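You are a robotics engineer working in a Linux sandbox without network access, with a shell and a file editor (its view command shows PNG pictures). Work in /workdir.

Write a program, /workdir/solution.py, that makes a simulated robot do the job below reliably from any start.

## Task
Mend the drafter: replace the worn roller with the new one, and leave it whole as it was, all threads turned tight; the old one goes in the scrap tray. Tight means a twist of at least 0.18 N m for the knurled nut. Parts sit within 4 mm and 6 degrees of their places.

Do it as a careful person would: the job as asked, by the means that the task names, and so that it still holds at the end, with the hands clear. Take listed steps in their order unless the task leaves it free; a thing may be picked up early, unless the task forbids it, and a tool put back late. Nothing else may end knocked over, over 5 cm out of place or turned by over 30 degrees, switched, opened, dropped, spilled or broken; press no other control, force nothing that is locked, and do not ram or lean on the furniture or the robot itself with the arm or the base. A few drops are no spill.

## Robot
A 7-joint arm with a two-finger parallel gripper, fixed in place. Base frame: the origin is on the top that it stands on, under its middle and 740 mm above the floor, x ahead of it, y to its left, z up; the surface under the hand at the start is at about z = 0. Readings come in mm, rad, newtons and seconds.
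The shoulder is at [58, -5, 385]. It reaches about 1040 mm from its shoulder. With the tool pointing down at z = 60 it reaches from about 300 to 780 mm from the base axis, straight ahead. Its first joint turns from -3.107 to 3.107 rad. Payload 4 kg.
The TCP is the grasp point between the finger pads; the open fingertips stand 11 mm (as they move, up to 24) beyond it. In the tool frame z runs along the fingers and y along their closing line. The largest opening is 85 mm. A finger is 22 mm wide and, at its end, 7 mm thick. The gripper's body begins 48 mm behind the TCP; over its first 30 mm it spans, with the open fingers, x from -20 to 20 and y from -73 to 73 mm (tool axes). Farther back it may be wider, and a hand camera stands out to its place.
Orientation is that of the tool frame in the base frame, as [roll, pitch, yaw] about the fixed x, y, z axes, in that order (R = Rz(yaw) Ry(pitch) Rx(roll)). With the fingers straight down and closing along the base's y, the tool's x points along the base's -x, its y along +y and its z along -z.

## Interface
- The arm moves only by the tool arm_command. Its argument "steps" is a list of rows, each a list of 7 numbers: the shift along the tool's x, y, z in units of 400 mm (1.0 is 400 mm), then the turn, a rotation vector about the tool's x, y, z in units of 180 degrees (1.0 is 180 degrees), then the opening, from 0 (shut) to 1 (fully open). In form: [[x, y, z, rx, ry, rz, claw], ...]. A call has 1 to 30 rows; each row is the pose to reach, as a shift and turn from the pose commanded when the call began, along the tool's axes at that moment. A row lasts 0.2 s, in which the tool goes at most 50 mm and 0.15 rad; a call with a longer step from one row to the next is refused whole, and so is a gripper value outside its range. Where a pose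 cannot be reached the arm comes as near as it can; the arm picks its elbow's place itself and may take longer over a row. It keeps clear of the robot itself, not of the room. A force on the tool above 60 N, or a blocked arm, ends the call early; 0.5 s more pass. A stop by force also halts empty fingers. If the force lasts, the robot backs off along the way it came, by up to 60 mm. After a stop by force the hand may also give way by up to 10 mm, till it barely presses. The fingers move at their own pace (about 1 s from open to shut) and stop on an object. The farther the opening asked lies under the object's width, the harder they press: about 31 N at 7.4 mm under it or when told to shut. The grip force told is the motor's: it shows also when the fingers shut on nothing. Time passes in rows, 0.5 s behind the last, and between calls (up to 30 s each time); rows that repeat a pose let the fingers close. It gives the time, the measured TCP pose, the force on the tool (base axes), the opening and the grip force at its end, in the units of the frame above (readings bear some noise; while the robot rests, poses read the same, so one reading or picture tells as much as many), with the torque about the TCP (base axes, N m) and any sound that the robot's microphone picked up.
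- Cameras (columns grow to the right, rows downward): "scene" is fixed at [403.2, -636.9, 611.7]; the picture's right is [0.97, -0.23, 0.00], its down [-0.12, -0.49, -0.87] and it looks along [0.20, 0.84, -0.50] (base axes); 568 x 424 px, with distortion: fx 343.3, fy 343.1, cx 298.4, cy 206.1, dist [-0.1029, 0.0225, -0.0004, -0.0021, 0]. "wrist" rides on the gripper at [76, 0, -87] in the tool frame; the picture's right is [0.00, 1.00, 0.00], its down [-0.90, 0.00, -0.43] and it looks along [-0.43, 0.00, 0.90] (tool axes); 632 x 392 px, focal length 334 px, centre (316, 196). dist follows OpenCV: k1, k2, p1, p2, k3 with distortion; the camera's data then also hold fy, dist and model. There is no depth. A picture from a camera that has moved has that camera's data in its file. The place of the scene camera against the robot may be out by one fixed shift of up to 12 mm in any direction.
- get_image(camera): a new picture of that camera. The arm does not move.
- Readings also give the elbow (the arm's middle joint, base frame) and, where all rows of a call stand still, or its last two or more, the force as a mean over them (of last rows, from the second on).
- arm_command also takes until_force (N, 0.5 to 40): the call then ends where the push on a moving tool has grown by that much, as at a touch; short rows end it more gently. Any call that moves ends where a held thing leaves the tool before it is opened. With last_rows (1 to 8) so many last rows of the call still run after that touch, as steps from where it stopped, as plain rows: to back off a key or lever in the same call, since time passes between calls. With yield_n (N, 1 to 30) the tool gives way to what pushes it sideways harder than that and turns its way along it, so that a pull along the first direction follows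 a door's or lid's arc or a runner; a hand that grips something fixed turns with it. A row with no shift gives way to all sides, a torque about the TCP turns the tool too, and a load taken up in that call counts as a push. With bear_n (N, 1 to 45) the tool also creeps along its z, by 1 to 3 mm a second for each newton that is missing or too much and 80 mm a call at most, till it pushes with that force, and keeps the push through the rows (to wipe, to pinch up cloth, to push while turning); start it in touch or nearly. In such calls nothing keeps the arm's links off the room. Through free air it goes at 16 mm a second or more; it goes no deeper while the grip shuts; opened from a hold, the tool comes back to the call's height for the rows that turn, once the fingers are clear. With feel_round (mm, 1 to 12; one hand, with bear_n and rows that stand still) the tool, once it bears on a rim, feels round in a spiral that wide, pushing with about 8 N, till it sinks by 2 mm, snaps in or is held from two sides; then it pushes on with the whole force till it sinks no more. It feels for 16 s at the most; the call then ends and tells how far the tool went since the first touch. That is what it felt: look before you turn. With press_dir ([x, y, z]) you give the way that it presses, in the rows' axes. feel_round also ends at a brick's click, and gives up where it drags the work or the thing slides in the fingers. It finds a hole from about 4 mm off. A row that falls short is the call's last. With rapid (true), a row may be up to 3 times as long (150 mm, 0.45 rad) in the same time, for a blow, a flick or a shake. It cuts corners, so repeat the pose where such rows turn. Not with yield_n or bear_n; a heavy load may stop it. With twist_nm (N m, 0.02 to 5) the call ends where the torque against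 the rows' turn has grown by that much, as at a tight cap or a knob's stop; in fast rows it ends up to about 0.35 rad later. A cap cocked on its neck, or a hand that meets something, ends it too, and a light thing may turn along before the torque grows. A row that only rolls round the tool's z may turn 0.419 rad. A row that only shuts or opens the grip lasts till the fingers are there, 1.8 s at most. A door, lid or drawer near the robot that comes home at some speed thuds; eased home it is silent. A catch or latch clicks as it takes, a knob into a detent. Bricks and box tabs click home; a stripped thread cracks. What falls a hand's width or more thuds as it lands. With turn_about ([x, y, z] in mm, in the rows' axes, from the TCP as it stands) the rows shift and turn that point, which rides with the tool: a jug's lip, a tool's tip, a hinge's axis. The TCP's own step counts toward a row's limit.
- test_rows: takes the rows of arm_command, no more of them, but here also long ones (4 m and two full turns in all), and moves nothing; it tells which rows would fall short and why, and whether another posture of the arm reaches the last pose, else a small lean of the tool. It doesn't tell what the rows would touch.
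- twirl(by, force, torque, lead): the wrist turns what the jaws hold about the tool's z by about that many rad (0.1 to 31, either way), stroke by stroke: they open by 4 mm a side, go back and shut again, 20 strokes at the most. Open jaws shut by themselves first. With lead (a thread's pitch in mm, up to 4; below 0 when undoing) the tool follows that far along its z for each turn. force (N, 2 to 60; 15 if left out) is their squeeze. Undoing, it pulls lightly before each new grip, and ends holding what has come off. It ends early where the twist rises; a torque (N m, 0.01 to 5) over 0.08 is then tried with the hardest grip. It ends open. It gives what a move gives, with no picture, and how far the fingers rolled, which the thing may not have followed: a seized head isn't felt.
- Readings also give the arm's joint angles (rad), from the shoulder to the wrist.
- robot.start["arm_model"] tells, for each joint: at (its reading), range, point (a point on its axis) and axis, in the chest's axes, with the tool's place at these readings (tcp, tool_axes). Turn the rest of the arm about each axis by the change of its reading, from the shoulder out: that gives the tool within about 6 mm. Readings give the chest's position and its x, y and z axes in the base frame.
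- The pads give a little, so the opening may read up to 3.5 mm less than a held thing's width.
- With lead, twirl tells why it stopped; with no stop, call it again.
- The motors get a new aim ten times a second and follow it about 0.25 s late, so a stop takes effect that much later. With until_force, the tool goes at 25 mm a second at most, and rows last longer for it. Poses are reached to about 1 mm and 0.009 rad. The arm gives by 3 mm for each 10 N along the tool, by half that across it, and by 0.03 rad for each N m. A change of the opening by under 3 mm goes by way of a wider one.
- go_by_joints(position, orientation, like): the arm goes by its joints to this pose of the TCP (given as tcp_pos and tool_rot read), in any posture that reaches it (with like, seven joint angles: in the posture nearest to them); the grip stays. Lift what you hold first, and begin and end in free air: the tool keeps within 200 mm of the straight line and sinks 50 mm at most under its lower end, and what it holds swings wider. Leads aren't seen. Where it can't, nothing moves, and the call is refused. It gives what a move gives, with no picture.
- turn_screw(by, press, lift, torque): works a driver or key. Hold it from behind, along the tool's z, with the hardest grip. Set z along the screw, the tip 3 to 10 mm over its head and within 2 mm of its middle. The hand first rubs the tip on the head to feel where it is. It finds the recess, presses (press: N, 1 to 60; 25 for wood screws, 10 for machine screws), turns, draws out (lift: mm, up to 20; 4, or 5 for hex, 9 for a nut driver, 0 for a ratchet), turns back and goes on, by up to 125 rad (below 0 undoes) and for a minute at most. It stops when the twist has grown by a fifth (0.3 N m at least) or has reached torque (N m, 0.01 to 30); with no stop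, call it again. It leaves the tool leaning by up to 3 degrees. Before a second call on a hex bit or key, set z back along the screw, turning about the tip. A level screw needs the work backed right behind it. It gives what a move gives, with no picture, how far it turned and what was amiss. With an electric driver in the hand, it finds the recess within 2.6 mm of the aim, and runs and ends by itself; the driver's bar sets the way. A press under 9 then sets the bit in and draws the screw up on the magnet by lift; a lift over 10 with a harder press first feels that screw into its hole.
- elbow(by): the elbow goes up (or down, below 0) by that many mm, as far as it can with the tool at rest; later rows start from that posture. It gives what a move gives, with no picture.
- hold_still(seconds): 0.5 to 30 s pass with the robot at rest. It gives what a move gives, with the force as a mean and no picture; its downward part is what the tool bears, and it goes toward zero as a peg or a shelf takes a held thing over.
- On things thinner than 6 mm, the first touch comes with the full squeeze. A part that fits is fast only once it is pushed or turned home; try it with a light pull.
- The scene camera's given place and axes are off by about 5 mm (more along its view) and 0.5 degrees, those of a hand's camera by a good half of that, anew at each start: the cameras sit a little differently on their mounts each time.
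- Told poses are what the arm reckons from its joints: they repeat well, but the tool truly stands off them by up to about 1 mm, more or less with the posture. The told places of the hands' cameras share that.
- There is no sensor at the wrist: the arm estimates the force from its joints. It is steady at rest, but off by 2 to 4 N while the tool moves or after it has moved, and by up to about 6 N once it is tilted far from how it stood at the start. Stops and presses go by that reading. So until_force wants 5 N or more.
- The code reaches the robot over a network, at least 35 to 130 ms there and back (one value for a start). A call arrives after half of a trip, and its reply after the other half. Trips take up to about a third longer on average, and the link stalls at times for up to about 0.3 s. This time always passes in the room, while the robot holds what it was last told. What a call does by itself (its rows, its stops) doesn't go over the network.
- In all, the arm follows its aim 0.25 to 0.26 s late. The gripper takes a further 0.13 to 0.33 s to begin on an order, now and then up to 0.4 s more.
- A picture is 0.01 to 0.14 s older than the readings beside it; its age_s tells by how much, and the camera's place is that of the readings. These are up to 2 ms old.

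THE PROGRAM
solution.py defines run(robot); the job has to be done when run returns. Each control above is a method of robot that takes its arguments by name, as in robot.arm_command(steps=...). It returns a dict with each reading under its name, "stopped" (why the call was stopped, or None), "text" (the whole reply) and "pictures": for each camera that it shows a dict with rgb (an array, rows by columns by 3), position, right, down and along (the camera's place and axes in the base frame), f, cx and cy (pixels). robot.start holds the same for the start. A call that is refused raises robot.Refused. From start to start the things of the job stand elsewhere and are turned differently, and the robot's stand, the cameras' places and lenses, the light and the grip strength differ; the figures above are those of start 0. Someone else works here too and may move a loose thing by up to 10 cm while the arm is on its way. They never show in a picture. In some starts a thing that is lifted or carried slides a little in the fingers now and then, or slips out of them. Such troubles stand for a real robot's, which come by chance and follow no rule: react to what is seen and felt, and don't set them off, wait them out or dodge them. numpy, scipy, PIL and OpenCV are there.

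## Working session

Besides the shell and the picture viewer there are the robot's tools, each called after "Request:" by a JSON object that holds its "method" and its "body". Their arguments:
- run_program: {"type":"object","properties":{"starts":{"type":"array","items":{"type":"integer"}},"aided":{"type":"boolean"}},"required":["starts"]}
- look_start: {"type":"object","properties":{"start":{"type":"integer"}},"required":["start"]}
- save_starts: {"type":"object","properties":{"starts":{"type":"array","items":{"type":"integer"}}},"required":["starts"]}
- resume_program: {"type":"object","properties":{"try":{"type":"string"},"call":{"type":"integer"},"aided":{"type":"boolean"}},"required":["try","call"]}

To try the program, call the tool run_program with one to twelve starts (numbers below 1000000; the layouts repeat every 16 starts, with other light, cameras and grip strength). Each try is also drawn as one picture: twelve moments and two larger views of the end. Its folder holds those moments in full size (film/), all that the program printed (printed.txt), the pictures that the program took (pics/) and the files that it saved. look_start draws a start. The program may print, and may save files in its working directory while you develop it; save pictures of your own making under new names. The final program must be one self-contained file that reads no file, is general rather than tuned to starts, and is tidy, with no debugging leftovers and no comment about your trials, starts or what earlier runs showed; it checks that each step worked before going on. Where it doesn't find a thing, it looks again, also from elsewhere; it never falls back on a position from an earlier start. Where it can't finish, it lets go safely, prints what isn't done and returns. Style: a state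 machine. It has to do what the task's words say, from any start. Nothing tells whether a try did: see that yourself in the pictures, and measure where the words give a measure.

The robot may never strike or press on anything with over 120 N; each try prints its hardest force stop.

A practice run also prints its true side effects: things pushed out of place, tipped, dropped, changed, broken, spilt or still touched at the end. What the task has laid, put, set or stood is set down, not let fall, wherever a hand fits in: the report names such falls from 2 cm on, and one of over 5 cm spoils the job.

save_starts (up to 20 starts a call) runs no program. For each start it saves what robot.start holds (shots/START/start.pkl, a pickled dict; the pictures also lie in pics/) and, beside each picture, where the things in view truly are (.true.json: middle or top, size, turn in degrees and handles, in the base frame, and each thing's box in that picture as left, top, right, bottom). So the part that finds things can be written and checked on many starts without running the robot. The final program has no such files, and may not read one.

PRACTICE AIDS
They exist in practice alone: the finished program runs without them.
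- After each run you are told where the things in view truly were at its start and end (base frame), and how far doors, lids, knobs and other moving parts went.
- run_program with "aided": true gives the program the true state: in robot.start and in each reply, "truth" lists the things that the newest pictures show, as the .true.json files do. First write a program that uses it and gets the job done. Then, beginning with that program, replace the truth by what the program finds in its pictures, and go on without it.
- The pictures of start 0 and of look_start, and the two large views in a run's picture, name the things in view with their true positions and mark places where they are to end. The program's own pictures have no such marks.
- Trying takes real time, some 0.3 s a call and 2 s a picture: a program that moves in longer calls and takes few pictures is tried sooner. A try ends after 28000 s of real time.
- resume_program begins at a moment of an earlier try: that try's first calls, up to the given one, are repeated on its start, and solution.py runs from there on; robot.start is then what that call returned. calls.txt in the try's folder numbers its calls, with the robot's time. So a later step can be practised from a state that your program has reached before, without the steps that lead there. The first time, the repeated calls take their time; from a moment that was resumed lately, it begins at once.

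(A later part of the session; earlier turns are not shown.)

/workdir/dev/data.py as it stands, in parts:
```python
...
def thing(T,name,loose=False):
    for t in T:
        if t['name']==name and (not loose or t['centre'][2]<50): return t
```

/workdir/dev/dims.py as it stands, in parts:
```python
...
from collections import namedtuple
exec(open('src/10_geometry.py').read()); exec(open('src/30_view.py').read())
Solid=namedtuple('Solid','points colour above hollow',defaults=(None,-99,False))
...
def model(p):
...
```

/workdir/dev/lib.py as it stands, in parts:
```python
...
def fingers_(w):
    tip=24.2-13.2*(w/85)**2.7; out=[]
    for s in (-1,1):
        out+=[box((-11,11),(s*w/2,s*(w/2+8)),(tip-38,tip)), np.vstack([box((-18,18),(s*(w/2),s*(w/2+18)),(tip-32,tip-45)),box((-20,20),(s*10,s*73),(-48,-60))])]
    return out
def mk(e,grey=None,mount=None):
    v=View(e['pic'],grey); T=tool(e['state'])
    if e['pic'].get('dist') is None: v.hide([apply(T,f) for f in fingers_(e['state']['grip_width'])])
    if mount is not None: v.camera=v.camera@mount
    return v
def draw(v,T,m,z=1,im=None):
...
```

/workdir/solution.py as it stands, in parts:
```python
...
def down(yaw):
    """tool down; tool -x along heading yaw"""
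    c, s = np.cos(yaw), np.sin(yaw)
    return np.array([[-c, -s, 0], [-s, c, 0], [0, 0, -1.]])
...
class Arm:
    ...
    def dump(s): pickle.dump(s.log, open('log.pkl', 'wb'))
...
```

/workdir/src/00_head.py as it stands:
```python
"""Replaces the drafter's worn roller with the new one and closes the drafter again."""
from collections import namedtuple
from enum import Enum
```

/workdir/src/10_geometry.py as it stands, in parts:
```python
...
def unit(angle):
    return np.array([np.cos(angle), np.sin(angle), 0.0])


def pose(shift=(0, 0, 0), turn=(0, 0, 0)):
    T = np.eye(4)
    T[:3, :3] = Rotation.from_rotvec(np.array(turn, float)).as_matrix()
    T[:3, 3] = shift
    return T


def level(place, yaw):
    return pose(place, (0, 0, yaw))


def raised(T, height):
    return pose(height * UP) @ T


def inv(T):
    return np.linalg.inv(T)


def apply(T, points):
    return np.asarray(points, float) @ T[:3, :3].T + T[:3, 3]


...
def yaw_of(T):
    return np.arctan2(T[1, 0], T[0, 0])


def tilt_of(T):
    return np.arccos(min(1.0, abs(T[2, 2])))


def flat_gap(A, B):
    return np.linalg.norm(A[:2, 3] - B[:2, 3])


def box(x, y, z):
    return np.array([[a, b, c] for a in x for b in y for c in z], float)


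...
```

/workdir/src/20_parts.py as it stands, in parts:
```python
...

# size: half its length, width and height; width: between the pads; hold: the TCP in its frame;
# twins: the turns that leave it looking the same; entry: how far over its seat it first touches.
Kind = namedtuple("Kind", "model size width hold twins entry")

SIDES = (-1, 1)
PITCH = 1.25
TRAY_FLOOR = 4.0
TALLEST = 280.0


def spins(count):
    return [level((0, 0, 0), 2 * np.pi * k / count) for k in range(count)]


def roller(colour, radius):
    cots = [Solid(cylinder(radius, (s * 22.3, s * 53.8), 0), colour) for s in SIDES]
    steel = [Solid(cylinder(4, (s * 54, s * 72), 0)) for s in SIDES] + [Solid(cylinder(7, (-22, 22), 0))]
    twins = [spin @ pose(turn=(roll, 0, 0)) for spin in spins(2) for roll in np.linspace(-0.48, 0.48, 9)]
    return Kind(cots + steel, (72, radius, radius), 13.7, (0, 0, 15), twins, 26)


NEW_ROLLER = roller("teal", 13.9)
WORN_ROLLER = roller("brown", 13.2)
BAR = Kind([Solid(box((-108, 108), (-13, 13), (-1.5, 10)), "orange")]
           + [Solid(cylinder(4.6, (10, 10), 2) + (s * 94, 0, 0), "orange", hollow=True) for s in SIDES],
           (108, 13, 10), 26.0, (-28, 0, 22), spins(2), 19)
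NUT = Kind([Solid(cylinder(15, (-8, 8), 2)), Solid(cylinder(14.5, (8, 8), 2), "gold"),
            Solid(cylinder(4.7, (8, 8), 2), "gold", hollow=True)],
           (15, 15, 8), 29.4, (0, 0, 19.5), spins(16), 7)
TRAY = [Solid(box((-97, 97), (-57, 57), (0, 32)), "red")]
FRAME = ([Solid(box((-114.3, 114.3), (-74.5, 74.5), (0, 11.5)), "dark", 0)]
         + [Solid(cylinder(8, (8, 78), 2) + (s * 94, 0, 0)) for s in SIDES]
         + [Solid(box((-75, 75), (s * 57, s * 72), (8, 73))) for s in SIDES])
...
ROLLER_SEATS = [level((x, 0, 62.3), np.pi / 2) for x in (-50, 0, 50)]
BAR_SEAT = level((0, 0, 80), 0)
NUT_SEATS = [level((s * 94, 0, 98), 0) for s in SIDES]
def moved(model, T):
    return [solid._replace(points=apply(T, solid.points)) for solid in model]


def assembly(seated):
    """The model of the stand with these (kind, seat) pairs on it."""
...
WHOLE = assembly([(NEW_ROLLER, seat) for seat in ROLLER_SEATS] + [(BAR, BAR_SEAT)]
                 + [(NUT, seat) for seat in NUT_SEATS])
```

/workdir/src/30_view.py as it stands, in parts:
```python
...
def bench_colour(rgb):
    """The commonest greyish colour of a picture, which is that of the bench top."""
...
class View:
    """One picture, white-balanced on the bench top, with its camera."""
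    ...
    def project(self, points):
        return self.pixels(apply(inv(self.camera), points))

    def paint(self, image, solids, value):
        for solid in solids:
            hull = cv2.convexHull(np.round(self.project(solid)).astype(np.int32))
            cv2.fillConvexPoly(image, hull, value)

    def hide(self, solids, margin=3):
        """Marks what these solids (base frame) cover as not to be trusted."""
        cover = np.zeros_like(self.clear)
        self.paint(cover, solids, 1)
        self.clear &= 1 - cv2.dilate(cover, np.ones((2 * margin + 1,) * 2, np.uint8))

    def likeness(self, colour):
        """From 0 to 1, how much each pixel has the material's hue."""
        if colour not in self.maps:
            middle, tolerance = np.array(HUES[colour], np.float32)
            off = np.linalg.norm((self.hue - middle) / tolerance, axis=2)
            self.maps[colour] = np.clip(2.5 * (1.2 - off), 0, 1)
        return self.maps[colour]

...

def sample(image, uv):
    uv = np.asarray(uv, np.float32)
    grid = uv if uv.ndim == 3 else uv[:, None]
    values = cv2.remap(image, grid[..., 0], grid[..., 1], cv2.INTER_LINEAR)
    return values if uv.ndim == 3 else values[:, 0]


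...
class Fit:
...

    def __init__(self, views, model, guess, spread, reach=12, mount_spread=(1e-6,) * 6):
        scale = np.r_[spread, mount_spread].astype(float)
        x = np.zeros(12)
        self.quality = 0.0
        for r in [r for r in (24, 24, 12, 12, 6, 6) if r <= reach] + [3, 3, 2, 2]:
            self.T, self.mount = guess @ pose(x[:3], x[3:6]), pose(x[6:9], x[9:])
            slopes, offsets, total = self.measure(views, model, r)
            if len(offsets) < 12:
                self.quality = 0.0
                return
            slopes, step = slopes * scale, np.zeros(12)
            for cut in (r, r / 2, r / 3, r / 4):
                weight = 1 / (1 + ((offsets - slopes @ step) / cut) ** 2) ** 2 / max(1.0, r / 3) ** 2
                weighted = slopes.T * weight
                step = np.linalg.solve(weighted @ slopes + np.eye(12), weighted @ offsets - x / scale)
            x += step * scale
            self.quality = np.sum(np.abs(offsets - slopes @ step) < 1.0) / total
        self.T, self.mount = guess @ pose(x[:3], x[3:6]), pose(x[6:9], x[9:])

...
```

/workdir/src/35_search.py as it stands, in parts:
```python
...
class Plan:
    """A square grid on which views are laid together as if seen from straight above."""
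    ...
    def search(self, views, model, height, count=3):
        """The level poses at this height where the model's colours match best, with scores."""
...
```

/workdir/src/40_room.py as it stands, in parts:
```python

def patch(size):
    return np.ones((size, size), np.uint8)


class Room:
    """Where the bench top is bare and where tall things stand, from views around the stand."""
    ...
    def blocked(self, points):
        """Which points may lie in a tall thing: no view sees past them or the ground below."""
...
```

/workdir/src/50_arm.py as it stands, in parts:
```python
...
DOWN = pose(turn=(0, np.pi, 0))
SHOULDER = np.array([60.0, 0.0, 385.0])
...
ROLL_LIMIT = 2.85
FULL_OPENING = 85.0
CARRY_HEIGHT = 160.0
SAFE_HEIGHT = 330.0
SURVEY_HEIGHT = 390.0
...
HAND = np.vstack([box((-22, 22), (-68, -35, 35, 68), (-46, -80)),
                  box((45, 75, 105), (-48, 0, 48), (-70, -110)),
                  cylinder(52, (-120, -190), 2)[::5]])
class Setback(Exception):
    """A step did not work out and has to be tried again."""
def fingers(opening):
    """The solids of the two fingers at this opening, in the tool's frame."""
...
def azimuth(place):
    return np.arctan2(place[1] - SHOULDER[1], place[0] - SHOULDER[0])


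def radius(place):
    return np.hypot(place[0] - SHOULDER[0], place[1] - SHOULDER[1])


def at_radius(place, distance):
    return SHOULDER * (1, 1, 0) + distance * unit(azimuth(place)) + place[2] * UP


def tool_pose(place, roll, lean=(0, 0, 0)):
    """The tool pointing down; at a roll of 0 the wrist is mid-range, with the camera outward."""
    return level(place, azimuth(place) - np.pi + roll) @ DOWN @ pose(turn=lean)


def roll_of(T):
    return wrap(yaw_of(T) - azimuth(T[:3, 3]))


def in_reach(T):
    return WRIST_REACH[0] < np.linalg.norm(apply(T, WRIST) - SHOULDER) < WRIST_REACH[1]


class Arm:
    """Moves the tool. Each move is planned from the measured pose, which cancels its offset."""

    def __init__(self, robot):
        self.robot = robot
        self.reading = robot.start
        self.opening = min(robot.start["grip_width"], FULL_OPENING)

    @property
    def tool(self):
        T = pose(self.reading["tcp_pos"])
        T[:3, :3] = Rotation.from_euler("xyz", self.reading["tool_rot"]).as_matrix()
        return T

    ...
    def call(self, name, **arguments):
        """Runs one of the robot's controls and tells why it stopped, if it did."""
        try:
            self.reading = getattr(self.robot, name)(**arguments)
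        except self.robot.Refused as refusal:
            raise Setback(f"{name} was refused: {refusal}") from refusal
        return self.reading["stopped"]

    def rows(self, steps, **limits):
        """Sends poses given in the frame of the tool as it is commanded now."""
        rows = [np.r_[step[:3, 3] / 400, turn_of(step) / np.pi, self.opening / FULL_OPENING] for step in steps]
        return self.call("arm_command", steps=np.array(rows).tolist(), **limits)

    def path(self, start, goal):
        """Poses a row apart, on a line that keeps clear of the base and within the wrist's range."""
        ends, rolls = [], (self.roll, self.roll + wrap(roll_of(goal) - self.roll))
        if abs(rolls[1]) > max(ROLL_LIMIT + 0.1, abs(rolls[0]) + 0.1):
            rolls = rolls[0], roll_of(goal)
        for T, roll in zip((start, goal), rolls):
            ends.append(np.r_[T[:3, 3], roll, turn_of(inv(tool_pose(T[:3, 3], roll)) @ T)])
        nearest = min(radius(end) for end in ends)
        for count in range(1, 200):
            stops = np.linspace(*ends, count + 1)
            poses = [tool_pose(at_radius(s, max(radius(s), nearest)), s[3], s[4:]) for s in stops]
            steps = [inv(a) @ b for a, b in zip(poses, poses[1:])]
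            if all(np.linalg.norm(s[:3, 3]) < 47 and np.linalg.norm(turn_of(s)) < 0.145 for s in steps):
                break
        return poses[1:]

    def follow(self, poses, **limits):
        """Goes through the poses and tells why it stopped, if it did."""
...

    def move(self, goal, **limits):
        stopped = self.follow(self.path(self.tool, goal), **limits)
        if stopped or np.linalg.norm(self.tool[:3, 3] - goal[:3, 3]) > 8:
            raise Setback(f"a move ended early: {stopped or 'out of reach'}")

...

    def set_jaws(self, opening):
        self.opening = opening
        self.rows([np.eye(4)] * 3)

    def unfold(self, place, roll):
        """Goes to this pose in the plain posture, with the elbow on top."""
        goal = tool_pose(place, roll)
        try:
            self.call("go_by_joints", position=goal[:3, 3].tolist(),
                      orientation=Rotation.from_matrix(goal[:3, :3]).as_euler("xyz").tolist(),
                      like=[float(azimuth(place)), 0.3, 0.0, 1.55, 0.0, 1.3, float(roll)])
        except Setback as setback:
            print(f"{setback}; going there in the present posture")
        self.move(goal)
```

```bash
cd /workdir && rm src/60_job.py && python3 - <<'E'
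s=open('src/00_head.py').read()
s=s.replace("from collections import namedtuple\n","import copy\nfrom collections import Counter, namedtuple\n")
open('src/00_head.py','w').write(s)

s=open('src/10_geometry.py').read()
s=s.replace('''def inv(T):''','''def backed(T, distance):
    return T @ pose((0, 0, -distance))


def inv(T):''')
s=s.replace('''def box(x''','''def facing(T, other):
    """T, or T end for end, whichever points more like the other pose."""
    return T if T[:3, 0] @ other[:3, 0] >= 0 else T @ level((0, 0, 0), np.pi)


def box(x''')
open('src/10_geometry.py','w').write(s)

s=open('src/20_parts.py').read()
s=s.replace('''# size: half its length, width and height; width: between the pads; hold: the TCP in its frame;
# twins: the turns that leave it looking the same; entry: how far over its seat it first touches.
Kind = namedtuple("Kind", "model size width hold twins entry")''','''# size: half its length, width and height; width: between the pads; hold: the TCP in its frame;
# twins: the turns that leave it looking the same; entry: how far over its seat it first touches;
# lying, gripped: how far a fit may move it on the bench and in the hand (mm, then rad).
Kind = namedtuple("Kind", "model size width hold twins entry lying gripped")''')
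s=s.replace("(0, 0, 15), twins, 26)","(0, 0, 15), twins, 26,\n                (6, 6, 5, FIXED, 0.08, 0.1), (3, 1, 1, FIXED, 0.02, 0.005))")
s=s.replace("spins(2), 19)","spins(2), 19,\n           (6, 6, 3, 0.02, 0.02, 0.1), (3, 1, 2, 0.005, 0.03, 0.005))")
s=s.replace("spins(16), 7)","spins(12), 7,\n           (6, 6, 3, 0.01, 0.01, FIXED), (3, 1, 0.1, FIXED, FIXED, FIXED))")
s=s.replace("TALLEST = 280.0\n",'''TALLEST = 280.0
COT_TOPS = [(s * x, 0, 10) for s in SIDES for x in (32, 38, 44)]

FIXED = 1e-6
STANDING = (8, 8, 1, 0.003, 0.003, 0.1)
NUDGED = (2, 2, 0.3, 0.001, 0.001, 0.015)
ON_STUD = (0.1, 0.1, 4, FIXED, FIXED, FIXED)
MOUNT_ERROR = (3, 3, 3, 0.006, 0.006, 0.006)
''')
open('src/20_parts.py','w').write(s)

s=open('src/30_view.py').read()
a=s.index("    def paint(self"); b=s.index("    def likeness")
s=s[:a]+'''    def without(self, solids, margin=3):
        """The same view, in which what these solids (base frame) cover is not to be trusted."""
        cover = np.zeros_like(self.clear)
        for solid in solids:
            cv2.fillConvexPoly(cover, cv2.convexHull(np.round(self.project(solid)).astype(np.int32)), 1)
        view = copy.copy(self)
        view.clear = self.clear & (1 - cv2.dilate(cover, patch(2 * margin + 1)))
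        return view

'''+s[b:]
s=s.replace('''def sample(image, uv):''','''def patch(size):
    return np.ones((size, size), np.uint8)


def sample(image, uv):''').replace("mount_spread=(1e-6,) * 6","mount_spread=(FIXED,) * 6")
open('src/30_view.py','w').write(s)
s=open('src/40_room.py').read()
s=s.replace('''def patch(size):
    return np.ones((size, size), np.uint8)


''','')
open('src/40_room.py','w').write(s)

s=open('src/50_arm.py').read()
s=s.replace('''class Arm:''','''def brought_in(T):
    """The pose shifted toward the middle of the arm's range till it is in reach."""
    for _ in range(60):
        if in_reach(T):
            break
        T = pose(5 * np.sign(480 - radius(T[:3, 3])) * unit(azimuth(T[:3, 3]))) @ T
    return T


class Arm:''')
s=s.replace('''    def path(self, start, goal):''','''    def path(self, goal, stride=47):''')
s=s.replace("zip((start, goal), rolls)","zip((self.tool, goal), rolls)")
s=s.replace('''        for count in range(1, 200):''','''        for count in range(int(np.linalg.norm((ends[1] - ends[0])[:3]) / stride) + 1, 400):''')
s=s.replace("np.linalg.norm(s[:3, 3]) < 47 and","np.linalg.norm(s[:3, 3]) < 48 and")
a=s.index("    def move(self"); b=s.index("    def set_jaws")
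s=s[:a]+'''    def move(self, goal):
        stopped = self.follow(self.path(goal))
        if stopped or np.linalg.norm(self.tool[:3, 3] - goal[:3, 3]) > 8:
            raise Setback(f"a move ended early: {stopped or 'out of reach'}")

    def feel(self, goal, force=8):
        """Moves gently and tells whether something stopped the tool on the way."""
        stopped = self.follow(self.path(goal, 2.5), until_force=force)
        if stopped and "left the tool" in stopped:
            raise Setback("the part slipped out of the fingers")
        return bool(stopped)

    def rise_to(self, height):
        if self.tool[2, 3] < height - 5:
            self.move(brought_in(raised(self.tool, height - self.tool[2, 3])))

'''+s[b:]
a=s.index("    def unfold")
s=s[:a]+'''    def unfold(self, goal):
        """Goes to this pose in the plain posture, with the elbow on top."""
        try:
            self.call("go_by_joints", position=goal[:3, 3].tolist(),
                      orientation=Rotation.from_matrix(goal[:3, :3]).as_euler("xyz").tolist(),
                      like=[float(azimuth(goal[:3, 3])), 0.3, 0.0, 1.55, 0.0, 1.3, float(roll_of(goal))])
        except Setback as setback:
            print(f"{setback}; going there in the present posture")
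        self.move(goal)
'''
open('src/50_arm.py','w').write(s)
s=open('dev/lib.py').read()
s=s.replace("v.hide([apply(T,f) for f in fingers_(e['state']['grip_width'])])","v=v.without([apply(T,f) for f in fingers(e['state']['grip_width'])])")
s=s.replace("    if mount is not None: v.camera=v.camera@mount\n","").replace("T=tool(e['state'])\n","T=tool(e['state'])\n    if mount is not None: v.camera=v.camera@mount\n")
open('dev/lib.py','w').write(s)
E
cat > src/60_bench.py <<'E'


# ---------------------------------------------------------------- the workplace

Place = Enum("Place", "SEATED LOOSE PARKED SCRAPPED")


class Part:
    """A part of the drafter: its seat on the stand, and the pose T where it was last known."""

    def __init__(self, name, kind, seat, place=Place.SEATED):
        self.name, self.kind, self.seat, self.place = name, kind, seat, place
        self.T = self.spot = None
        self.tight = False


def hold_of(kind):
    """The tool's pose in the frame of a part that it grips."""
    return pose(kind.hold) @ DOWN


def lookout(place, roll):
    """A tool pose from which the hand's camera overlooks a place."""
    return tool_pose(at_radius(np.r_[place[:2], SURVEY_HEIGHT], np.clip(radius(place) - 60, 300, 600)), roll)


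class Bench:
    """Knows where the stand, the tray and the parts are, finds them again and gets the hand there."""

    def __init__(self, robot, arm):
        self.robot, self.arm = robot, arm
        self.grey, self.mount = None, np.eye(4)
        self.stand = self.tray = self.room = None
        self.parts, self.spurned = [], []
        self.held, self.grip = None, np.eye(4)

    # -- pictures

    def picture(self, camera):
        return self.robot.get_image(camera=camera)["pictures"][camera]

    def look(self):
        view = View(self.picture("wrist"), self.grey)
        view.camera = view.camera @ self.mount
        hand = [apply(self.arm.tool, solid) for solid in fingers(self.arm.width)]
        return view.without(hand, 3 if self.room else 12)

    def seated(self):
        return assembly([(part.kind, part.seat) for part in self.parts if part.place is Place.SEATED])

    def solids(self, parts):
        """The solids of these parts where they are now, in the base frame."""
        poses = [self.arm.tool @ self.grip if part is self.held else part.T for part in parts]
        return [apply(T, solid.points) for part, T in zip(parts, poses) if T is not None
                for solid in part.kind.model]

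    def past_load(self, view):
        return view.without(self.solids([self.held] if self.held else []))

    # -- moving about

    def hits(self, T):
        """How many points of the hand and its load would run into something at this tool pose."""
        points = apply(inv(self.stand) @ T, HAND)
        inside = np.zeros(len(points), bool)
        for solid in self.seated():
            inside |= ((points > solid.points.min(0) - 4) & (points < solid.points.max(0) + 4)).all(axis=1)
        load = [apply(self.grip, box(*np.outer(self.held.kind.size, SIDES)))] if self.held else []
        return inside.sum() + self.room.blocked(apply(T, np.vstack([HAND] + load))).sum()

    def effort(self, T):
        """How awkward a tool pose is to work in."""
        roll = roll_of(T)
        if abs(roll) > ROLL_LIMIT or not (in_reach(T) and in_reach(backed(T, 40))):
            return np.inf
        return (2 * self.hits(T) + 6 * tilt_of(T) + max(0.0, abs(roll) - 1.6)
                + 0.1 * abs(roll - self.arm.roll))

    @staticmethod
    def easiest(options, cost):
        costs = [cost(option) for option in options]
        if not costs or min(costs) == np.inf:
            raise Setback("the place is out of reach")
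        return options[int(np.argmin(costs))]

    def travel(self, goal, height=CARRY_HEIGHT):
        """Brings the tool over the goal at this height, by a way that is clear."""
        goal = brought_in(raised(goal, height - goal[2, 3]))
        self.arm.rise_to(min(height, SAFE_HEIGHT))
        if self.room:
            hits = [self.hits(T) for T in [self.arm.tool] + self.arm.path(goal)]
            if max(hits) > max(hits[0], hits[-1]):
                self.arm.rise_to(SAFE_HEIGHT)
                self.arm.move(brought_in(raised(goal, max(0.0, SAFE_HEIGHT - height))))
        self.arm.move(goal)

    def look_around(self, place):
        """Yields views of a place from high above, in three directions."""
        for roll in sorted((1.57, 0.0, -1.57), reverse=bool(self.arm.roll > 0)):
            self.travel(lookout(place, roll), SURVEY_HEIGHT)
            yield self.look()

    # -- finding things

    def matches(self, plan, views, model, height):
        """The poses where the model's colours show, leaving out the leaflet's pictures."""
        return [(score, T) for score, T in plan.search(views, model, height, 5)
                if score > 0.3 and not (self.room and self.room.blocked(T[None, :3, 3])[0])]

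    def spot(self, views, model, height, near, spread, half=260):
        """The pose of the model's best match around a place; None if there is no good one."""
        best, found = 0.6, None
        for score, guess in self.matches(Plan(near, half), views, model, height):
            fit = Fit(views, model, guess, spread)
            if score + 0.5 * fit.quality > best:
                best, found = score + 0.5 * fit.quality, fit.T if fit.quality > 0.2 else guess
        return found

    def spot_stand(self, views, near, half=400):
        return self.spot(views, self.seated() if self.parts else WHOLE, 0.0, near, STANDING, half)

    def spot_tray(self, views, near, half=260):
        bars = self.solids([part for part in self.parts if part.kind is BAR])
        return self.spot([view.without(bars) for view in views], TRAY, 0.0, near, STANDING, half)

    def spot_part(self, part, views, near, half=260):
        kind = part.kind
        others = self.solids([other for other in self.parts if other is not part and other.kind is kind])
        T = self.spot([view.without(others) for view in views], kind.model, kind.size[2] + 3, near, kind.lying, half)
        return T if T is None or part.T is None else facing(T, part.T)

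    def likely_places(self, model, height, last):
        """Yields places to look for a thing: where it was, where the fixed camera shows it, all round."""
        if last is not None:
            yield last[:3, 3]
        for _, T in self.matches(Plan(SHOULDER, 860, 4.0), [View(self.picture("scene"))], model, height)[:2]:
            yield T[:3, 3]
        middle = azimuth((self.arm.tool if self.stand is None else self.stand)[:3, 3])
        for turn in (0.0, 0.7, -0.7):
            yield SHOULDER + 520 * unit(middle + turn)

    def hunt(self, name, model, height, last, spot):
        """Looks from one place after another till spot(views, place) finds the thing."""
        for place in self.likely_places(model, height, last):
            for view in self.look_around(place):
                T = spot([self.past_load(view)], place)
                if T is not None:
                    return T
        raise Setback(f"the {name} is nowhere to be seen")

    def find_part(self, part):
        self.arm.opening = FULL_OPENING
        part.T = self.hunt(part.name, part.kind.model, part.kind.size[2], part.T,
                           lambda views, place: self.spot_part(part, views, place, 400))

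    def find_tray(self):
        self.tray = self.hunt("tray", TRAY, 0.0, self.tray, self.spot_tray)

    def set_stand(self, T):
        self.stand = T
        for part in self.parts:
            if part.place is Place.SEATED:
                part.T = T @ part.seat

    def check_stand(self, view):
        """Updates the stand's pose from close by. If it is not there, finds it anew."""
        fit = Fit([self.past_load(view)], self.seated(), self.stand, NUDGED)
        if fit.quality < 0.35:
            self.set_stand(facing(self.hunt("drafter", self.seated(), 0.0, self.stand, self.spot_stand), self.stand))
            raise Setback("the drafter was not where it had been")
        self.set_stand(fit.T)

    def check_grip(self, view):
        """Updates the held part's pose in the hand."""
        kind = self.held.kind
        if abs(self.arm.width - kind.width) > 3.5:
            raise Setback(f"the {self.held.name} is not between the fingers")
        fit = Fit([view], kind.model, self.arm.tool @ self.grip, kind.gripped, 24)
        if fit.quality > 0.4:
            self.grip = inv(self.arm.tool) @ fit.T

    def nut_height(self, nut, view):
        """How far a nut on its stud stands above its seat."""
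        seat = self.stand @ nut.seat
        fit = Fit([view], NUT.model, raised(seat, 3), ON_STUD)
        if fit.quality < 0.3:
            raise Setback("the nut is not to be seen on its stud")
        return fit.T[2, 3] - seat[2, 3]

    # -- the first look round

    def survey(self):
        """Finds the stand and its worn roller, calibrates the hand's camera and maps the bench."""
        self.room, self.parts = None, []
        self.arm.rise_to(SURVEY_HEIGHT)
        self.arm.opening = FULL_OPENING
        wide = list(self.look_around(self.find_stand()))
        stand = self.spot_stand(wide, self.arm.tool[:3, 3])
        if stand is None:
            raise Setback("the drafter is gone from view")
        self.parts = self.list_parts(wide, stand)
        close = []
        for roll in sorted((1.57, -1.57), reverse=bool(self.arm.roll > 0)):
            self.travel(tool_pose((stand @ self.parts[-2].seat)[:3, 3], roll), 145)
            close.append(self.look())
        fit = Fit(wide + close, self.seated(), stand, STANDING, 12, MOUNT_ERROR)
        if fit.quality < 0.5:
            raise Setback("the views of the drafter don't agree")
        self.mount = self.mount @ fit.mount
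        for view in wide:
            view.camera = view.camera @ fit.mount
        self.set_stand(fit.T)
        self.room = Room(wide, self.stand)
        return wide

    def find_stand(self):
        for place in self.likely_places(WHOLE, 0.0, None):
            self.arm.unfold(lookout(place, 1.57))
            self.grey = bench_colour(self.picture("wrist")["rgb"])
            stand = self.spot_stand([self.look()], place)
            if stand is not None:
                return stand[:3, 3]
        raise Setback("the drafter is nowhere to be seen")

    @staticmethod
    def list_parts(views, stand):
        """The rollers, the weighting arm and the nuts; the roller that is not teal is the worn one."""
        teal = [np.mean([sample(view.likeness("teal"), view.project(apply(stand @ seat, COT_TOPS))) for view in views])
                for seat in ROLLER_SEATS]
        if min(teal) > 0.5 * np.median(teal):
            raise Setback("no roller looks worn")
        rollers = [Part("worn roller", WORN_ROLLER, seat) if share == min(teal) else Part("roller", NEW_ROLLER, seat)
                   for share, seat in zip(teal, ROLLER_SEATS)]
        seats = sorted(NUT_SEATS, key=lambda seat: radius((stand @ seat)[:3, 3]))
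        return rollers + [Part("weighting arm", BAR, BAR_SEAT), Part("near nut", NUT, seats[0]),
                          Part("far nut", NUT, seats[1])]

    def parking(self, part):
        """A bare place on the bench near the part's seat, with room for the hand."""
        length, width, height = part.kind.size
        others = [other for other in self.parts if other is not part]
        taken = self.solids(others) + self.spurned + [apply(self.stand, FRAME[0].points)]
        taken += [apply(other.spot, other.kind.model[0].points) for other in others if other.spot is not None]
        clearance, plan = self.room.clearance(taken), self.room.plan
        places = plan.xy[::4, ::4].reshape(-1, 2)
        places = places[np.abs(radius(places.T) - 485) < 195]
        away = np.linalg.norm(places - (self.stand @ part.seat)[:2, 3], axis=1)
        options = []
        for yaw in np.arange(0, np.pi, np.pi / 18 if length > width else np.pi):
            spine = places[:, None] + np.outer(np.linspace(-1, 1, 13) * (length - width), unit(yaw)[:2])
            margin = sample(clearance, (spine - plan.xy[0, 0]) / plan.cell).min(axis=1) - width
            costs = 0.2 * np.maximum(0, 40 - margin) + 0.01 * away
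            options += [(costs[k], level((*places[k], height), yaw)) for k in np.argsort(costs)[:40] if margin[k] > 10]
        options = sorted(options, key=lambda option: option[0])[:80]
        twins = [twin @ hold_of(part.kind) for twin in part.kind.twins[::len(part.kind.twins) // 4 or 1]]
        return self.easiest(options, lambda option: option[0] + min(self.effort(option[1] @ T) for T in twins))[1]
E
cat > src/70_job.py <<'E'


# ---------------------------------------------------------------- handling parts

JAW_PLAY = 14.0
TIGHT = 0.35

# Offsets (x, y, yaw) with which a part is offered to its seat on one try after another.
OFFERS = [(0, 0, 0), (0, 0, 0), (1.5, 0, 0), (-1.5, 0, 0), (0, 1.5, 0), (0, -1.5, 0),
          (0, 0, 0.015), (0, 0, -0.015), (3, 0, 0), (-3, 0, 0)]


class Hand:
    """Takes parts up and sets them down."""

    def __init__(self, arm, bench):
        self.arm, self.bench = arm, bench

    def choose_grasp(self, part):
        """The twin of the part to grip and the tool's pose in that twin's frame."""
        bench, kind = self.bench, part.kind
        pitches = (0.0,) if part.place is Place.SEATED else (0.0, 0.15, -0.15, 0.3, -0.3)
        options = [(twin, pose(turn=(0, pitch, 0)) @ hold_of(kind)) for twin in kind.twins for pitch in pitches]

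        def cost(option):
            grasp = option[0] @ option[1]
            later = bench.effort(bench.stand @ part.seat @ grasp) if kind is BAR else 0.0
            return bench.effort(part.T @ grasp) + later + 6 * tilt_of(option[1])
        return bench.easiest(options, cost)

    def sight(self, part, views):
        """Updates the part's pose from these views; False if they don't show it."""
        if part.place is Place.SEATED:
            self.bench.check_stand(views[-1])
            if part.kind is NUT:
                part.T = raised(part.T, np.clip(self.bench.nut_height(part, views[-1]), 0, NUT.entry))
            return True
        T = self.bench.spot_part(part, views, part.T[:3, 3], 150)
        if T is not None:
            part.T = T if part.kind is not NUT else pose(T[:3, 3] - part.T[:3, 3]) @ part.T
        return T is not None

    def hover(self, part):
        """Brings the open fingers just over the part, following it if it has been moved."""
        for _ in range(5):
            if part.T is None:
                self.bench.find_part(part)
            twin, hold = self.choose_grasp(part)
            self.arm.opening = part.kind.width + JAW_PLAY
            self.bench.travel(backed(part.T @ twin @ hold, 40))
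            views = []
            for _ in range(2):
                views.append(self.bench.look())
                planned = part.T
                if not self.sight(part, views):
                    self.bench.find_part(part)
                    break
                if flat_gap(part.T, planned) > 15 or part.T[:3, 0] @ planned[:3, 0] < 0.98:
                    break
                self.arm.move(backed(part.T @ twin @ hold, 44 - 8 * len(views)))
            else:
                return twin, hold
        raise Setback(f"the {part.name} keeps moving")

    def reach_for(self, part):
        """Puts the open fingers round the part and tells how they stand to it."""
        twin, hold = self.hover(part)
        part.T = part.T @ twin
        if part.kind is BAR:
            part.seat = part.seat @ twin
        grasp = part.T @ hold
        self.arm.move(backed(grasp, 22))
        if self.arm.feel(grasp) and self.arm.feel(grasp):
            if self.arm.tool[2, 3] - grasp[2, 3] > 4:
                raise Setback(f"something is in the way of the fingers at the {part.name}")
            self.arm.move(backed(self.arm.tool, 1))
        return hold

    def take(self, part):
        if self.bench.held is part:
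            return
        hold = self.reach_for(part)
        self.close_on(part, pose((inv(self.arm.tool) @ part.T)[:3, 3] * (1, 0, 1) - inv(hold)[:3, 3]) @ inv(hold))

    def close_on(self, part, grip):
        """Grips the part and lifts it clear."""
        self.arm.set_jaws(0)
        if abs(self.arm.width - part.kind.width) > 3.5:
            raise Setback(f"the fingers missed the {part.name}")
        self.bench.held, self.bench.grip, part.place = part, grip, Place.LOOSE
        if self.arm.feel(raised(self.arm.tool, part.kind.entry + 3), 16):
            raise Setback(f"the {part.name} is caught")
        self.arm.rise_to(CARRY_HEIGHT)

    def tool_for(self, target):
        return target @ inv(self.bench.grip)

    def easiest_target(self, targets):
        return self.bench.easiest(targets, lambda target: self.bench.effort(self.tool_for(target)))

    def lower(self, target):
        """Lowers the held part till it touches; tells how far over the target, or None for no touch."""
        gap = np.inf
        for _ in range(4):
            if not self.arm.feel(raised(self.tool_for(target), -7)):
                return None
            before, gap = gap, (self.arm.tool @ self.bench.grip)[2, 3] - target[2, 3]
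            if gap < 1 or before - gap < 0.7:
                break
        return gap

    def offer(self, part, seat, attempt):
        """Lines the held part up over its seat and lowers it; tells how far over the seat it stops."""
        bench, entry = self.bench, part.kind.entry
        x, y, yaw = OFFERS[attempt % len(OFFERS)]
        seat = seat @ level((x, y, 0), yaw)
        bench.travel(self.tool_for(bench.stand @ seat))
        for height in (entry + 16, entry + 8):
            view = bench.look()
            bench.check_grip(view)
            bench.check_stand(view)
            self.arm.move(raised(self.tool_for(bench.stand @ seat), height))
        self.arm.move(raised(self.tool_for(bench.stand @ seat), entry + 4))
        gap = self.lower(bench.stand @ seat)
        if gap is None:
            raise Setback(f"the {part.name} met nothing at its seat")
        return gap

    def release(self, place):
        part, self.bench.held = self.bench.held, None
        part.T, part.place = self.arm.tool @ self.bench.grip, place
        self.arm.set_jaws(part.kind.width + JAW_PLAY)
        self.arm.move(backed(self.arm.tool, 30))
        self.arm.rise_to(CARRY_HEIGHT)

    def recover(self):
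        """After a setback: notes a lost part, lets go of a caught one and gets the hand clear."""
        arm, part = self.arm, self.bench.held
        arm.set_jaws(arm.opening)
        if part and abs(arm.width - part.kind.width) < 3.5:
            if arm.tool[2, 3] > CARRY_HEIGHT - 10 or not arm.feel(raised(arm.tool, 25), 16):
                arm.rise_to(CARRY_HEIGHT)
                return
        if part:
            self.bench.held, part.T = None, arm.tool @ self.bench.grip
        arm.set_jaws(min(max(arm.width, 14) + JAW_PLAY, FULL_OPENING) if arm.opening == 0 else arm.opening)
        arm.rise_to(CARRY_HEIGHT)


# ---------------------------------------------------------------- the job

class State(Enum):
    SURVEY = "survey the bench"
    UNSCREW = "unscrew"
    PARK = "set aside"
    SCRAP = "scrap"
    SEAT = "fit"
    START = "start the thread of"
    TIGHTEN = "tighten"
    INSPECT = "inspect the drafter"
    DONE = "done"


class Job:
    """The state machine. The next state follows from where the parts are, so any step can be redone."""

    MAX_TRIES = 10

    def __init__(self, robot):
        self.arm = Arm(robot)
        self.bench = Bench(robot, self.arm)
        self.hand = Hand(self.arm, self.bench)
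        self.worn = self.new = self.bar = None
        self.nuts = []
        self.inspected = False
        self.tries = Counter()

    def next_step(self):
        if self.new is None:
            return State.SURVEY, None
        if self.worn.place is Place.SEATED:
            for part in self.nuts + [self.bar]:
                if part.place is Place.SEATED and part.kind is NUT:
                    return State.UNSCREW, part
                if part.place is not Place.PARKED:
                    return State.PARK, part
        if self.worn.place is not Place.SCRAPPED:
            return State.SCRAP, self.worn
        for part in (self.new, self.bar):
            if part.place is not Place.SEATED:
                return State.SEAT, part
        for nut in self.nuts:
            if not nut.tight:
                return State.TIGHTEN if nut.place is Place.SEATED else State.START, nut
        return State.DONE if self.inspected else State.INSPECT, None

    def run(self):
        while True:
            step = state, part = self.next_step()
            task = f"{state.value} the {part.name}" if part else state.value
            if state is State.DONE:
                print("Done: the new roller is in, both nuts are tight and the worn roller is in the tray.")
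                return
            if self.tries[step] >= self.MAX_TRIES:
                self.give_up(task)
                return
            try:
                getattr(self, state.name.lower())(part)
            except Setback as setback:
                print(f"Setback ({task}): {setback}")
                self.attempt(self.hand.recover)
            self.tries[step] += 1

    @staticmethod
    def attempt(action, *arguments):
        try:
            action(*arguments)
        except Setback as setback:
            print(f"Setback: {setback}")

    def give_up(self, task):
        for _ in range(3):
            if self.bench.held:
                self.attempt(self.park, self.bench.held)
                self.attempt(self.hand.recover)
        self.attempt(self.arm.rise_to, SAFE_HEIGHT)
        print(f"Not done: could not {task}, nor do the steps after it.")

    # -- states

    def survey(self, _):
        bench = self.bench
        views = bench.survey()
        self.worn = next(part for part in bench.parts if part.kind is WORN_ROLLER)
        self.bar, *self.nuts = bench.parts[-3:]
        new = Part("new roller", NEW_ROLLER, self.worn.seat, Place.PARKED)
        bench.parts.append(new)
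        bench.tray = bench.spot_tray(views, bench.stand[:3, 3], 450)
        new.T = bench.spot_part(new, views, bench.stand[:3, 3], 500)
        if bench.tray is None:
            bench.find_tray()
        if new.T is None:
            bench.find_part(new)
        for part in [self.bar] + self.nuts:
            part.spot = bench.parking(part)
        self.new = new

    def unscrew(self, nut):
        self.hand.reach_for(nut)
        rolled = 0.0
        while rolled < 55:
            stopped = self.arm.call("twirl", by=-31, force=30, lead=-PITCH)
            if stopped and "come off" in stopped:
                free = raised(self.bench.stand @ nut.seat, NUT.entry)
                self.hand.close_on(nut, pose((0, 0, self.arm.tool[2, 3] - free[2, 3])) @ DOWN)
                return
            rolled += max(abs(self.arm.reading["fingers rolled"]), 10)
        raise Setback("the nut did not come off")

    def park(self, part):
        bench, hand = self.bench, self.hand
        hand.take(part)
        if part.spot is None:
            part.spot = bench.parking(part)
        target = hand.easiest_target([part.spot @ twin for twin in part.kind.twins])
        bench.travel(hand.tool_for(target))
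        bench.check_grip(bench.look())
        self.arm.move(raised(hand.tool_for(target), 22))
        gap = hand.lower(target)
        if gap is None or gap > 6:
            bench.spurned.append(apply(part.spot, part.kind.model[0].points))
            part.spot = None
            raise Setback("the bench is not clear there")
        hand.release(Place.PARKED)

    def scrap(self, worn):
        bench, hand = self.bench, self.hand
        hand.take(worn)
        for _ in range(4):
            floor = raised(bench.tray, TRAY_FLOOR + worn.kind.size[2])
            target = hand.easiest_target([floor @ pose((0, y, 0)) @ twin for y in (0, -16, 16) for twin in worn.kind.twins])
            bench.travel(hand.tool_for(target))
            planned, tray = bench.tray, bench.spot_tray([bench.past_load(bench.look())], bench.tray[:3, 3], 150)
            if tray is None:
                bench.find_tray()
                continue
            bench.tray = facing(tray, planned)
            if flat_gap(tray, planned) < 8 and bench.tray[:3, 0] @ planned[:3, 0] > 0.99:
                break
        else:
            raise Setback("the tray keeps moving")
        self.arm.move(raised(hand.tool_for(target), 42))
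        gap = hand.lower(target)
        if gap is None or gap > 9:
            raise Setback("the roller did not get down to the tray's floor")
        hand.release(Place.SCRAPPED)

    def seat(self, part):
        bench, hand = self.bench, self.hand
        hand.take(part)
        twins = [np.eye(4)] if part.kind is BAR else part.kind.twins
        seat = inv(bench.stand) @ hand.easiest_target([bench.stand @ part.seat @ twin for twin in twins])
        gap = hand.offer(part, seat, self.tries[State.SEAT, part])
        if gap > 3.5:
            raise Setback(f"it stopped {gap:.0f} mm over its seat")
        hand.release(Place.SEATED)
        bench.set_stand(bench.stand)

    def start(self, nut):
        """Sets the nut on its stud and gives it most of a turn, so that it holds by itself."""
        arm, bench = self.arm, self.bench
        self.hand.take(nut)
        stud = bench.stand @ nut.seat
        seat = nut.seat @ level((0, 0, 0), azimuth(stud[:3, 3]) - np.pi + 2.3 - yaw_of(stud))
        miss = self.hand.offer(nut, seat, self.tries[State.START, nut]) - (NUT.entry - 0.5)
        if abs(miss) > 2.5:
            bench.grip = pose((0, 0, miss)) @ bench.grip
            raise Setback(f"the nut sits {miss:.0f} mm off its height in the fingers")
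        axis, origin = level((arm.tool @ bench.grip)[:3, 3], 0), arm.tool
        turns = np.arange(0, 4.5, 0.14)
        if arm.follow([axis @ level((0, 0, -2.5 - PITCH * turn / (2 * np.pi)), -turn) @ inv(axis) @ origin
                       for turn in turns]):
            raise Setback("the first turn was stopped")
        height = arm.tool[2, 3]
        arm.rows([pose((0, 0, -3)), pose((0, 0, -6.5))])
        if arm.tool[2, 3] - height > 1.8:
            raise Setback("the thread did not take")
        arm.rows([pose((0, 0, 4))])
        self.hand.release(Place.SEATED)
        bench.set_stand(bench.stand)

    def tighten(self, nut):
        arm = self.arm
        self.hand.reach_for(nut)
        rolled, stopped = 0.0, None
        while rolled < 45 and not stopped:
            stopped = arm.call("twirl", by=31, force=20, lead=PITCH, torque=TIGHT)
            rolled += max(abs(arm.reading["fingers rolled"]), 5)
        arm.set_jaws(NUT.width + JAW_PLAY)
        arm.move(backed(arm.tool, 30))
        self.hand.reach_for(nut)
        height = nut.T[2, 3] - (self.bench.stand @ nut.seat)[2, 3]
        if height > 2.5:
            raise Setback(f"the nut still stands {height:.0f} mm high")
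        twist = self.nip_up()
        arm.set_jaws(NUT.width + JAW_PLAY)
        arm.rise_to(CARRY_HEIGHT)
        if twist < 0.28:
            raise Setback(f"the nut bore a twist of only {twist:.2f} N m")
        print(f"The {nut.name} bore a twist of {twist:.2f} N m.")
        nut.tight = True

    def nip_up(self):
        """Turns the nut on in small steps with the hardest grip; tells the twist that it bore."""
        arm = self.arm
        arm.set_jaws(0)
        slack, twists = arm.reading["moment"][2], [0.0, 0.0]
        while len(twists) < 20 and min(twists[-2:]) < TIGHT:
            arm.rows([pose(turn=(0, 0, 0.03))] * 3)
            twists.append(arm.reading["moment"][2] - slack)
        return np.mean(twists[-2:])

    def inspect(self, _):
        bench = self.bench
        self.arm.opening = FULL_OPENING
        views = list(bench.look_around(bench.stand[:3, 3]))
        fit = Fit(views, bench.seated(), bench.stand, STANDING)
        if fit.quality < 0.45:
            raise Setback("the drafter does not look whole")
        self.inspected = True


def run(robot):
    Job(robot).run()
E
cat > dev/tail.py <<'E'


# ======================= development logging =======================
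import pickle, traceback, builtins, time as _time
_LOG = []
def _w(*a):
    with open('dbg.txt', 'a') as f: builtins.print(*a, file=f)
def print(*a):
    builtins.print(*a); _w('PRINT', *a)
def _P(T):
    if T is None: return 'None'
    r = Rotation.from_matrix(T[:3, :3]).as_euler('xyz', degrees=True)
    return '(%.1f %.1f %.1f | %.1f %.1f %.1f)' % (*T[:3, 3], *r)
class _Proxy:
    def __init__(s, r): s._r = r; s.start = r.start; s.Refused = r.Refused; s.last = r.start; s.n = 0; s.job = None
    def __getattr__(s, name):
        def f(**k):
            o = getattr(s._r, name)(**k); s.n += 1
            if name == 'get_image':
                pic = o['pictures'][k['camera']]; b = s.job.bench
                _LOG.append(dict(n=s.n, cam=k['camera'], pic={a: v for a, v in pic.items() if a != 'rgb'}, truth=o.get('truth'),
                    state={a: v for a, v in s.last.items() if a not in ('pictures', 'truth')}, grey=b.grey, mount=b.mount, stand=b.stand, grip=b.grip, held=b.held and b.held.name,
                    parts=[(p.name, p.place.name, p.T, p.seat) for p in b.parts]))
                t = ''
                if o.get('truth') and b.held:
                    L = [x for x in o['truth'] if 'centre' in x and x['name'] != 'drafter stand']
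                    x = min(L, key=lambda x: np.linalg.norm(np.array(x['centre']) - (s.job.arm.tool @ b.grip)[:3, 3])) if L else None
                    if x: t = 'true in hand %s %s tilt %s' % (x['name'], apply(inv(s.job.arm.tool), x['centre']).round(1), x.get('tilt'))
                _w(s.n, 'pic', k['camera'], t)
            else:
                s.last = o
                T = pose(o['tcp_pos']); T[:3, :3] = Rotation.from_euler('xyz', o['tool_rot']).as_matrix()
                _w(s.n, name[:5], 't%.0f' % o['t'], 'n%d' % len(k.get('steps', [])), 'uf' * ('until_force' in k), o['tcp_pos'], 'roll %.2f tilt %.3f' % (roll_of(T), tilt_of(T)), 'F', o['wrist_force'], 'M', o['moment'][2], 'w', o['grip_width'], o['grip_force'],
                   o.get('fingers rolled', ''), (o['stopped'] or '')[:110], [l for l in o['text'].split('\n') if 'sound' in l.lower() or 'heard' in l.lower()] or '')
            return o
        return f
def _wrap(cls, name, after):
    old = getattr(cls, name)
    def new(self, *a, **k):
        r = old(self, *a, **k); after(self, r, *a); return r
    setattr(cls, name, new)
_Fit = Fit
class Fit(_Fit):
    def __init__(s, views, model, guess, *a):
        super().__init__(views, model, guess, *a)
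        _w('    fit', len(views), 'v', sorted({x.colour for x in model if x.colour}), 'q%.2f' % s.quality, _P(s.T), 'd', _P(inv(guess) @ s.T), _P(s.mount) if len(a) > 2 else '')
_wrap(Bench, 'matches', lambda s, r, *a: _w('    matches', ['%.2f@%.0f,%.0f' % (c, *T[:2, 3]) for c, T in r]))
_wrap(Bench, 'check_grip', lambda s, r, *a: _w('    grip', _P(s.grip @ DOWN)))
_wrap(Bench, 'parking', lambda s, r, p: _w('    parking', p.name, _P(r)))
_wrap(Bench, 'nut_height', lambda s, r, *a: _w('    nut height %.1f' % r))
_wrap(Hand, 'lower', lambda s, r, t: _w('    lower gap', r, 'off', _P(inv(t) @ s.arm.tool @ s.bench.grip)))
def _step(s, r):
    _w('=====', r[0].name, r[1] and r[1].name, 'call', s.arm.robot.n)
    with open('log.pkl', 'wb') as f: pickle.dump(_LOG, f)
    with open('state_%03d.pkl' % s.arm.robot.n, 'wb') as f: pickle.dump(_freeze(s), f)
def _freeze(j):
    b = j.bench
    room = b.room and dict(bare=b.room.bare, xy=b.room.plan.xy, tall=[({k: x for k, x in v.__dict__.items() if k in ('camera', 'focal', 'centre', 'dist', 'clear', 'size')}, t) for v, t in b.room.tall.items()])
    return dict(b={k: getattr(b, k) for k in ('grey', 'mount', 'stand', 'tray', 'spurned', 'grip')}, room=room, opening=j.arm.opening, held=b.held and b.held.name,
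                parts=[(p.name, p.seat, p.place.name, p.T, p.spot, p.tight) for p in b.parts])
def _thaw(j, d):
    b = j.bench; b.__dict__.update(d['b']); j.arm.opening = d['opening']
    for name, seat, place, T, spot, tight in d['parts']:
        kind = NUT if 'nut' in name else BAR if 'arm' in name else WORN_ROLLER if 'worn' in name else NEW_ROLLER
        p = Part(name, kind, seat, Place[place]); p.T, p.spot, p.tight = T, spot, tight; b.parts.append(p)
        if name == d['held']: b.held = p
    by = {p.name: p for p in b.parts}
    j.worn, j.new, j.bar, j.nuts = by['worn roller'], by['new roller'], by['weighting arm'], [by['near nut'], by['far nut']]
    b.room = Room.__new__(Room); b.room.bare = d['room']['bare']; b.room.plan = Plan((0, 0), 10); b.room.plan.xy = d['room']['xy']; b.room.tall = {}
    for vd, t in d['room']['tall']:
        v = View.__new__(View); v.__dict__.update(vd); b.room.tall[v] = t
_wrap(Job, 'next_step', _step)
def run(robot):
    p = _Proxy(robot); p.job = Job(p)
    if _RESUME:
        import base64, zlib
        _thaw(p.job, pickle.loads(zlib.decompress(base64.b64decode(_RESUME)))); p.n = _N0
    try: p.job.run()
    except Exception:
        _w(traceback.format_exc()); builtins.print(traceback.format_exc()[-600:])
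    with open('log.pkl', 'wb') as f: pickle.dump(_LOG, f)
E
cat > dev/build.py <<'E'
import sys,glob,base64,zlib
s=''.join(open(f).read() for f in sorted(glob.glob('/workdir/src/*.py')))
if 'clean' not in sys.argv:
    s+=open('/workdir/dev/tail.py').read()
    st=[a for a in sys.argv if a.endswith('.pkl')]
    s+='_RESUME = %r\n_N0 = %d\n'%((base64.b64encode(zlib.compress(open(st[0],'rb').read())).decode(),int(st[0][-7:-4])) if st else (None,0))
    for a in sys.argv[1:]:
        if a.endswith('.py'): s+=open(a).read()
open('/workdir/solution.py','w').write(s); compile(s,'solution.py','exec'); print(len(s.split('\n')),'lines')
E
python3 dev/build.py; python3 -m pyflakes solution.py 2>/dev/null | head
```

```text
1328 lines
```

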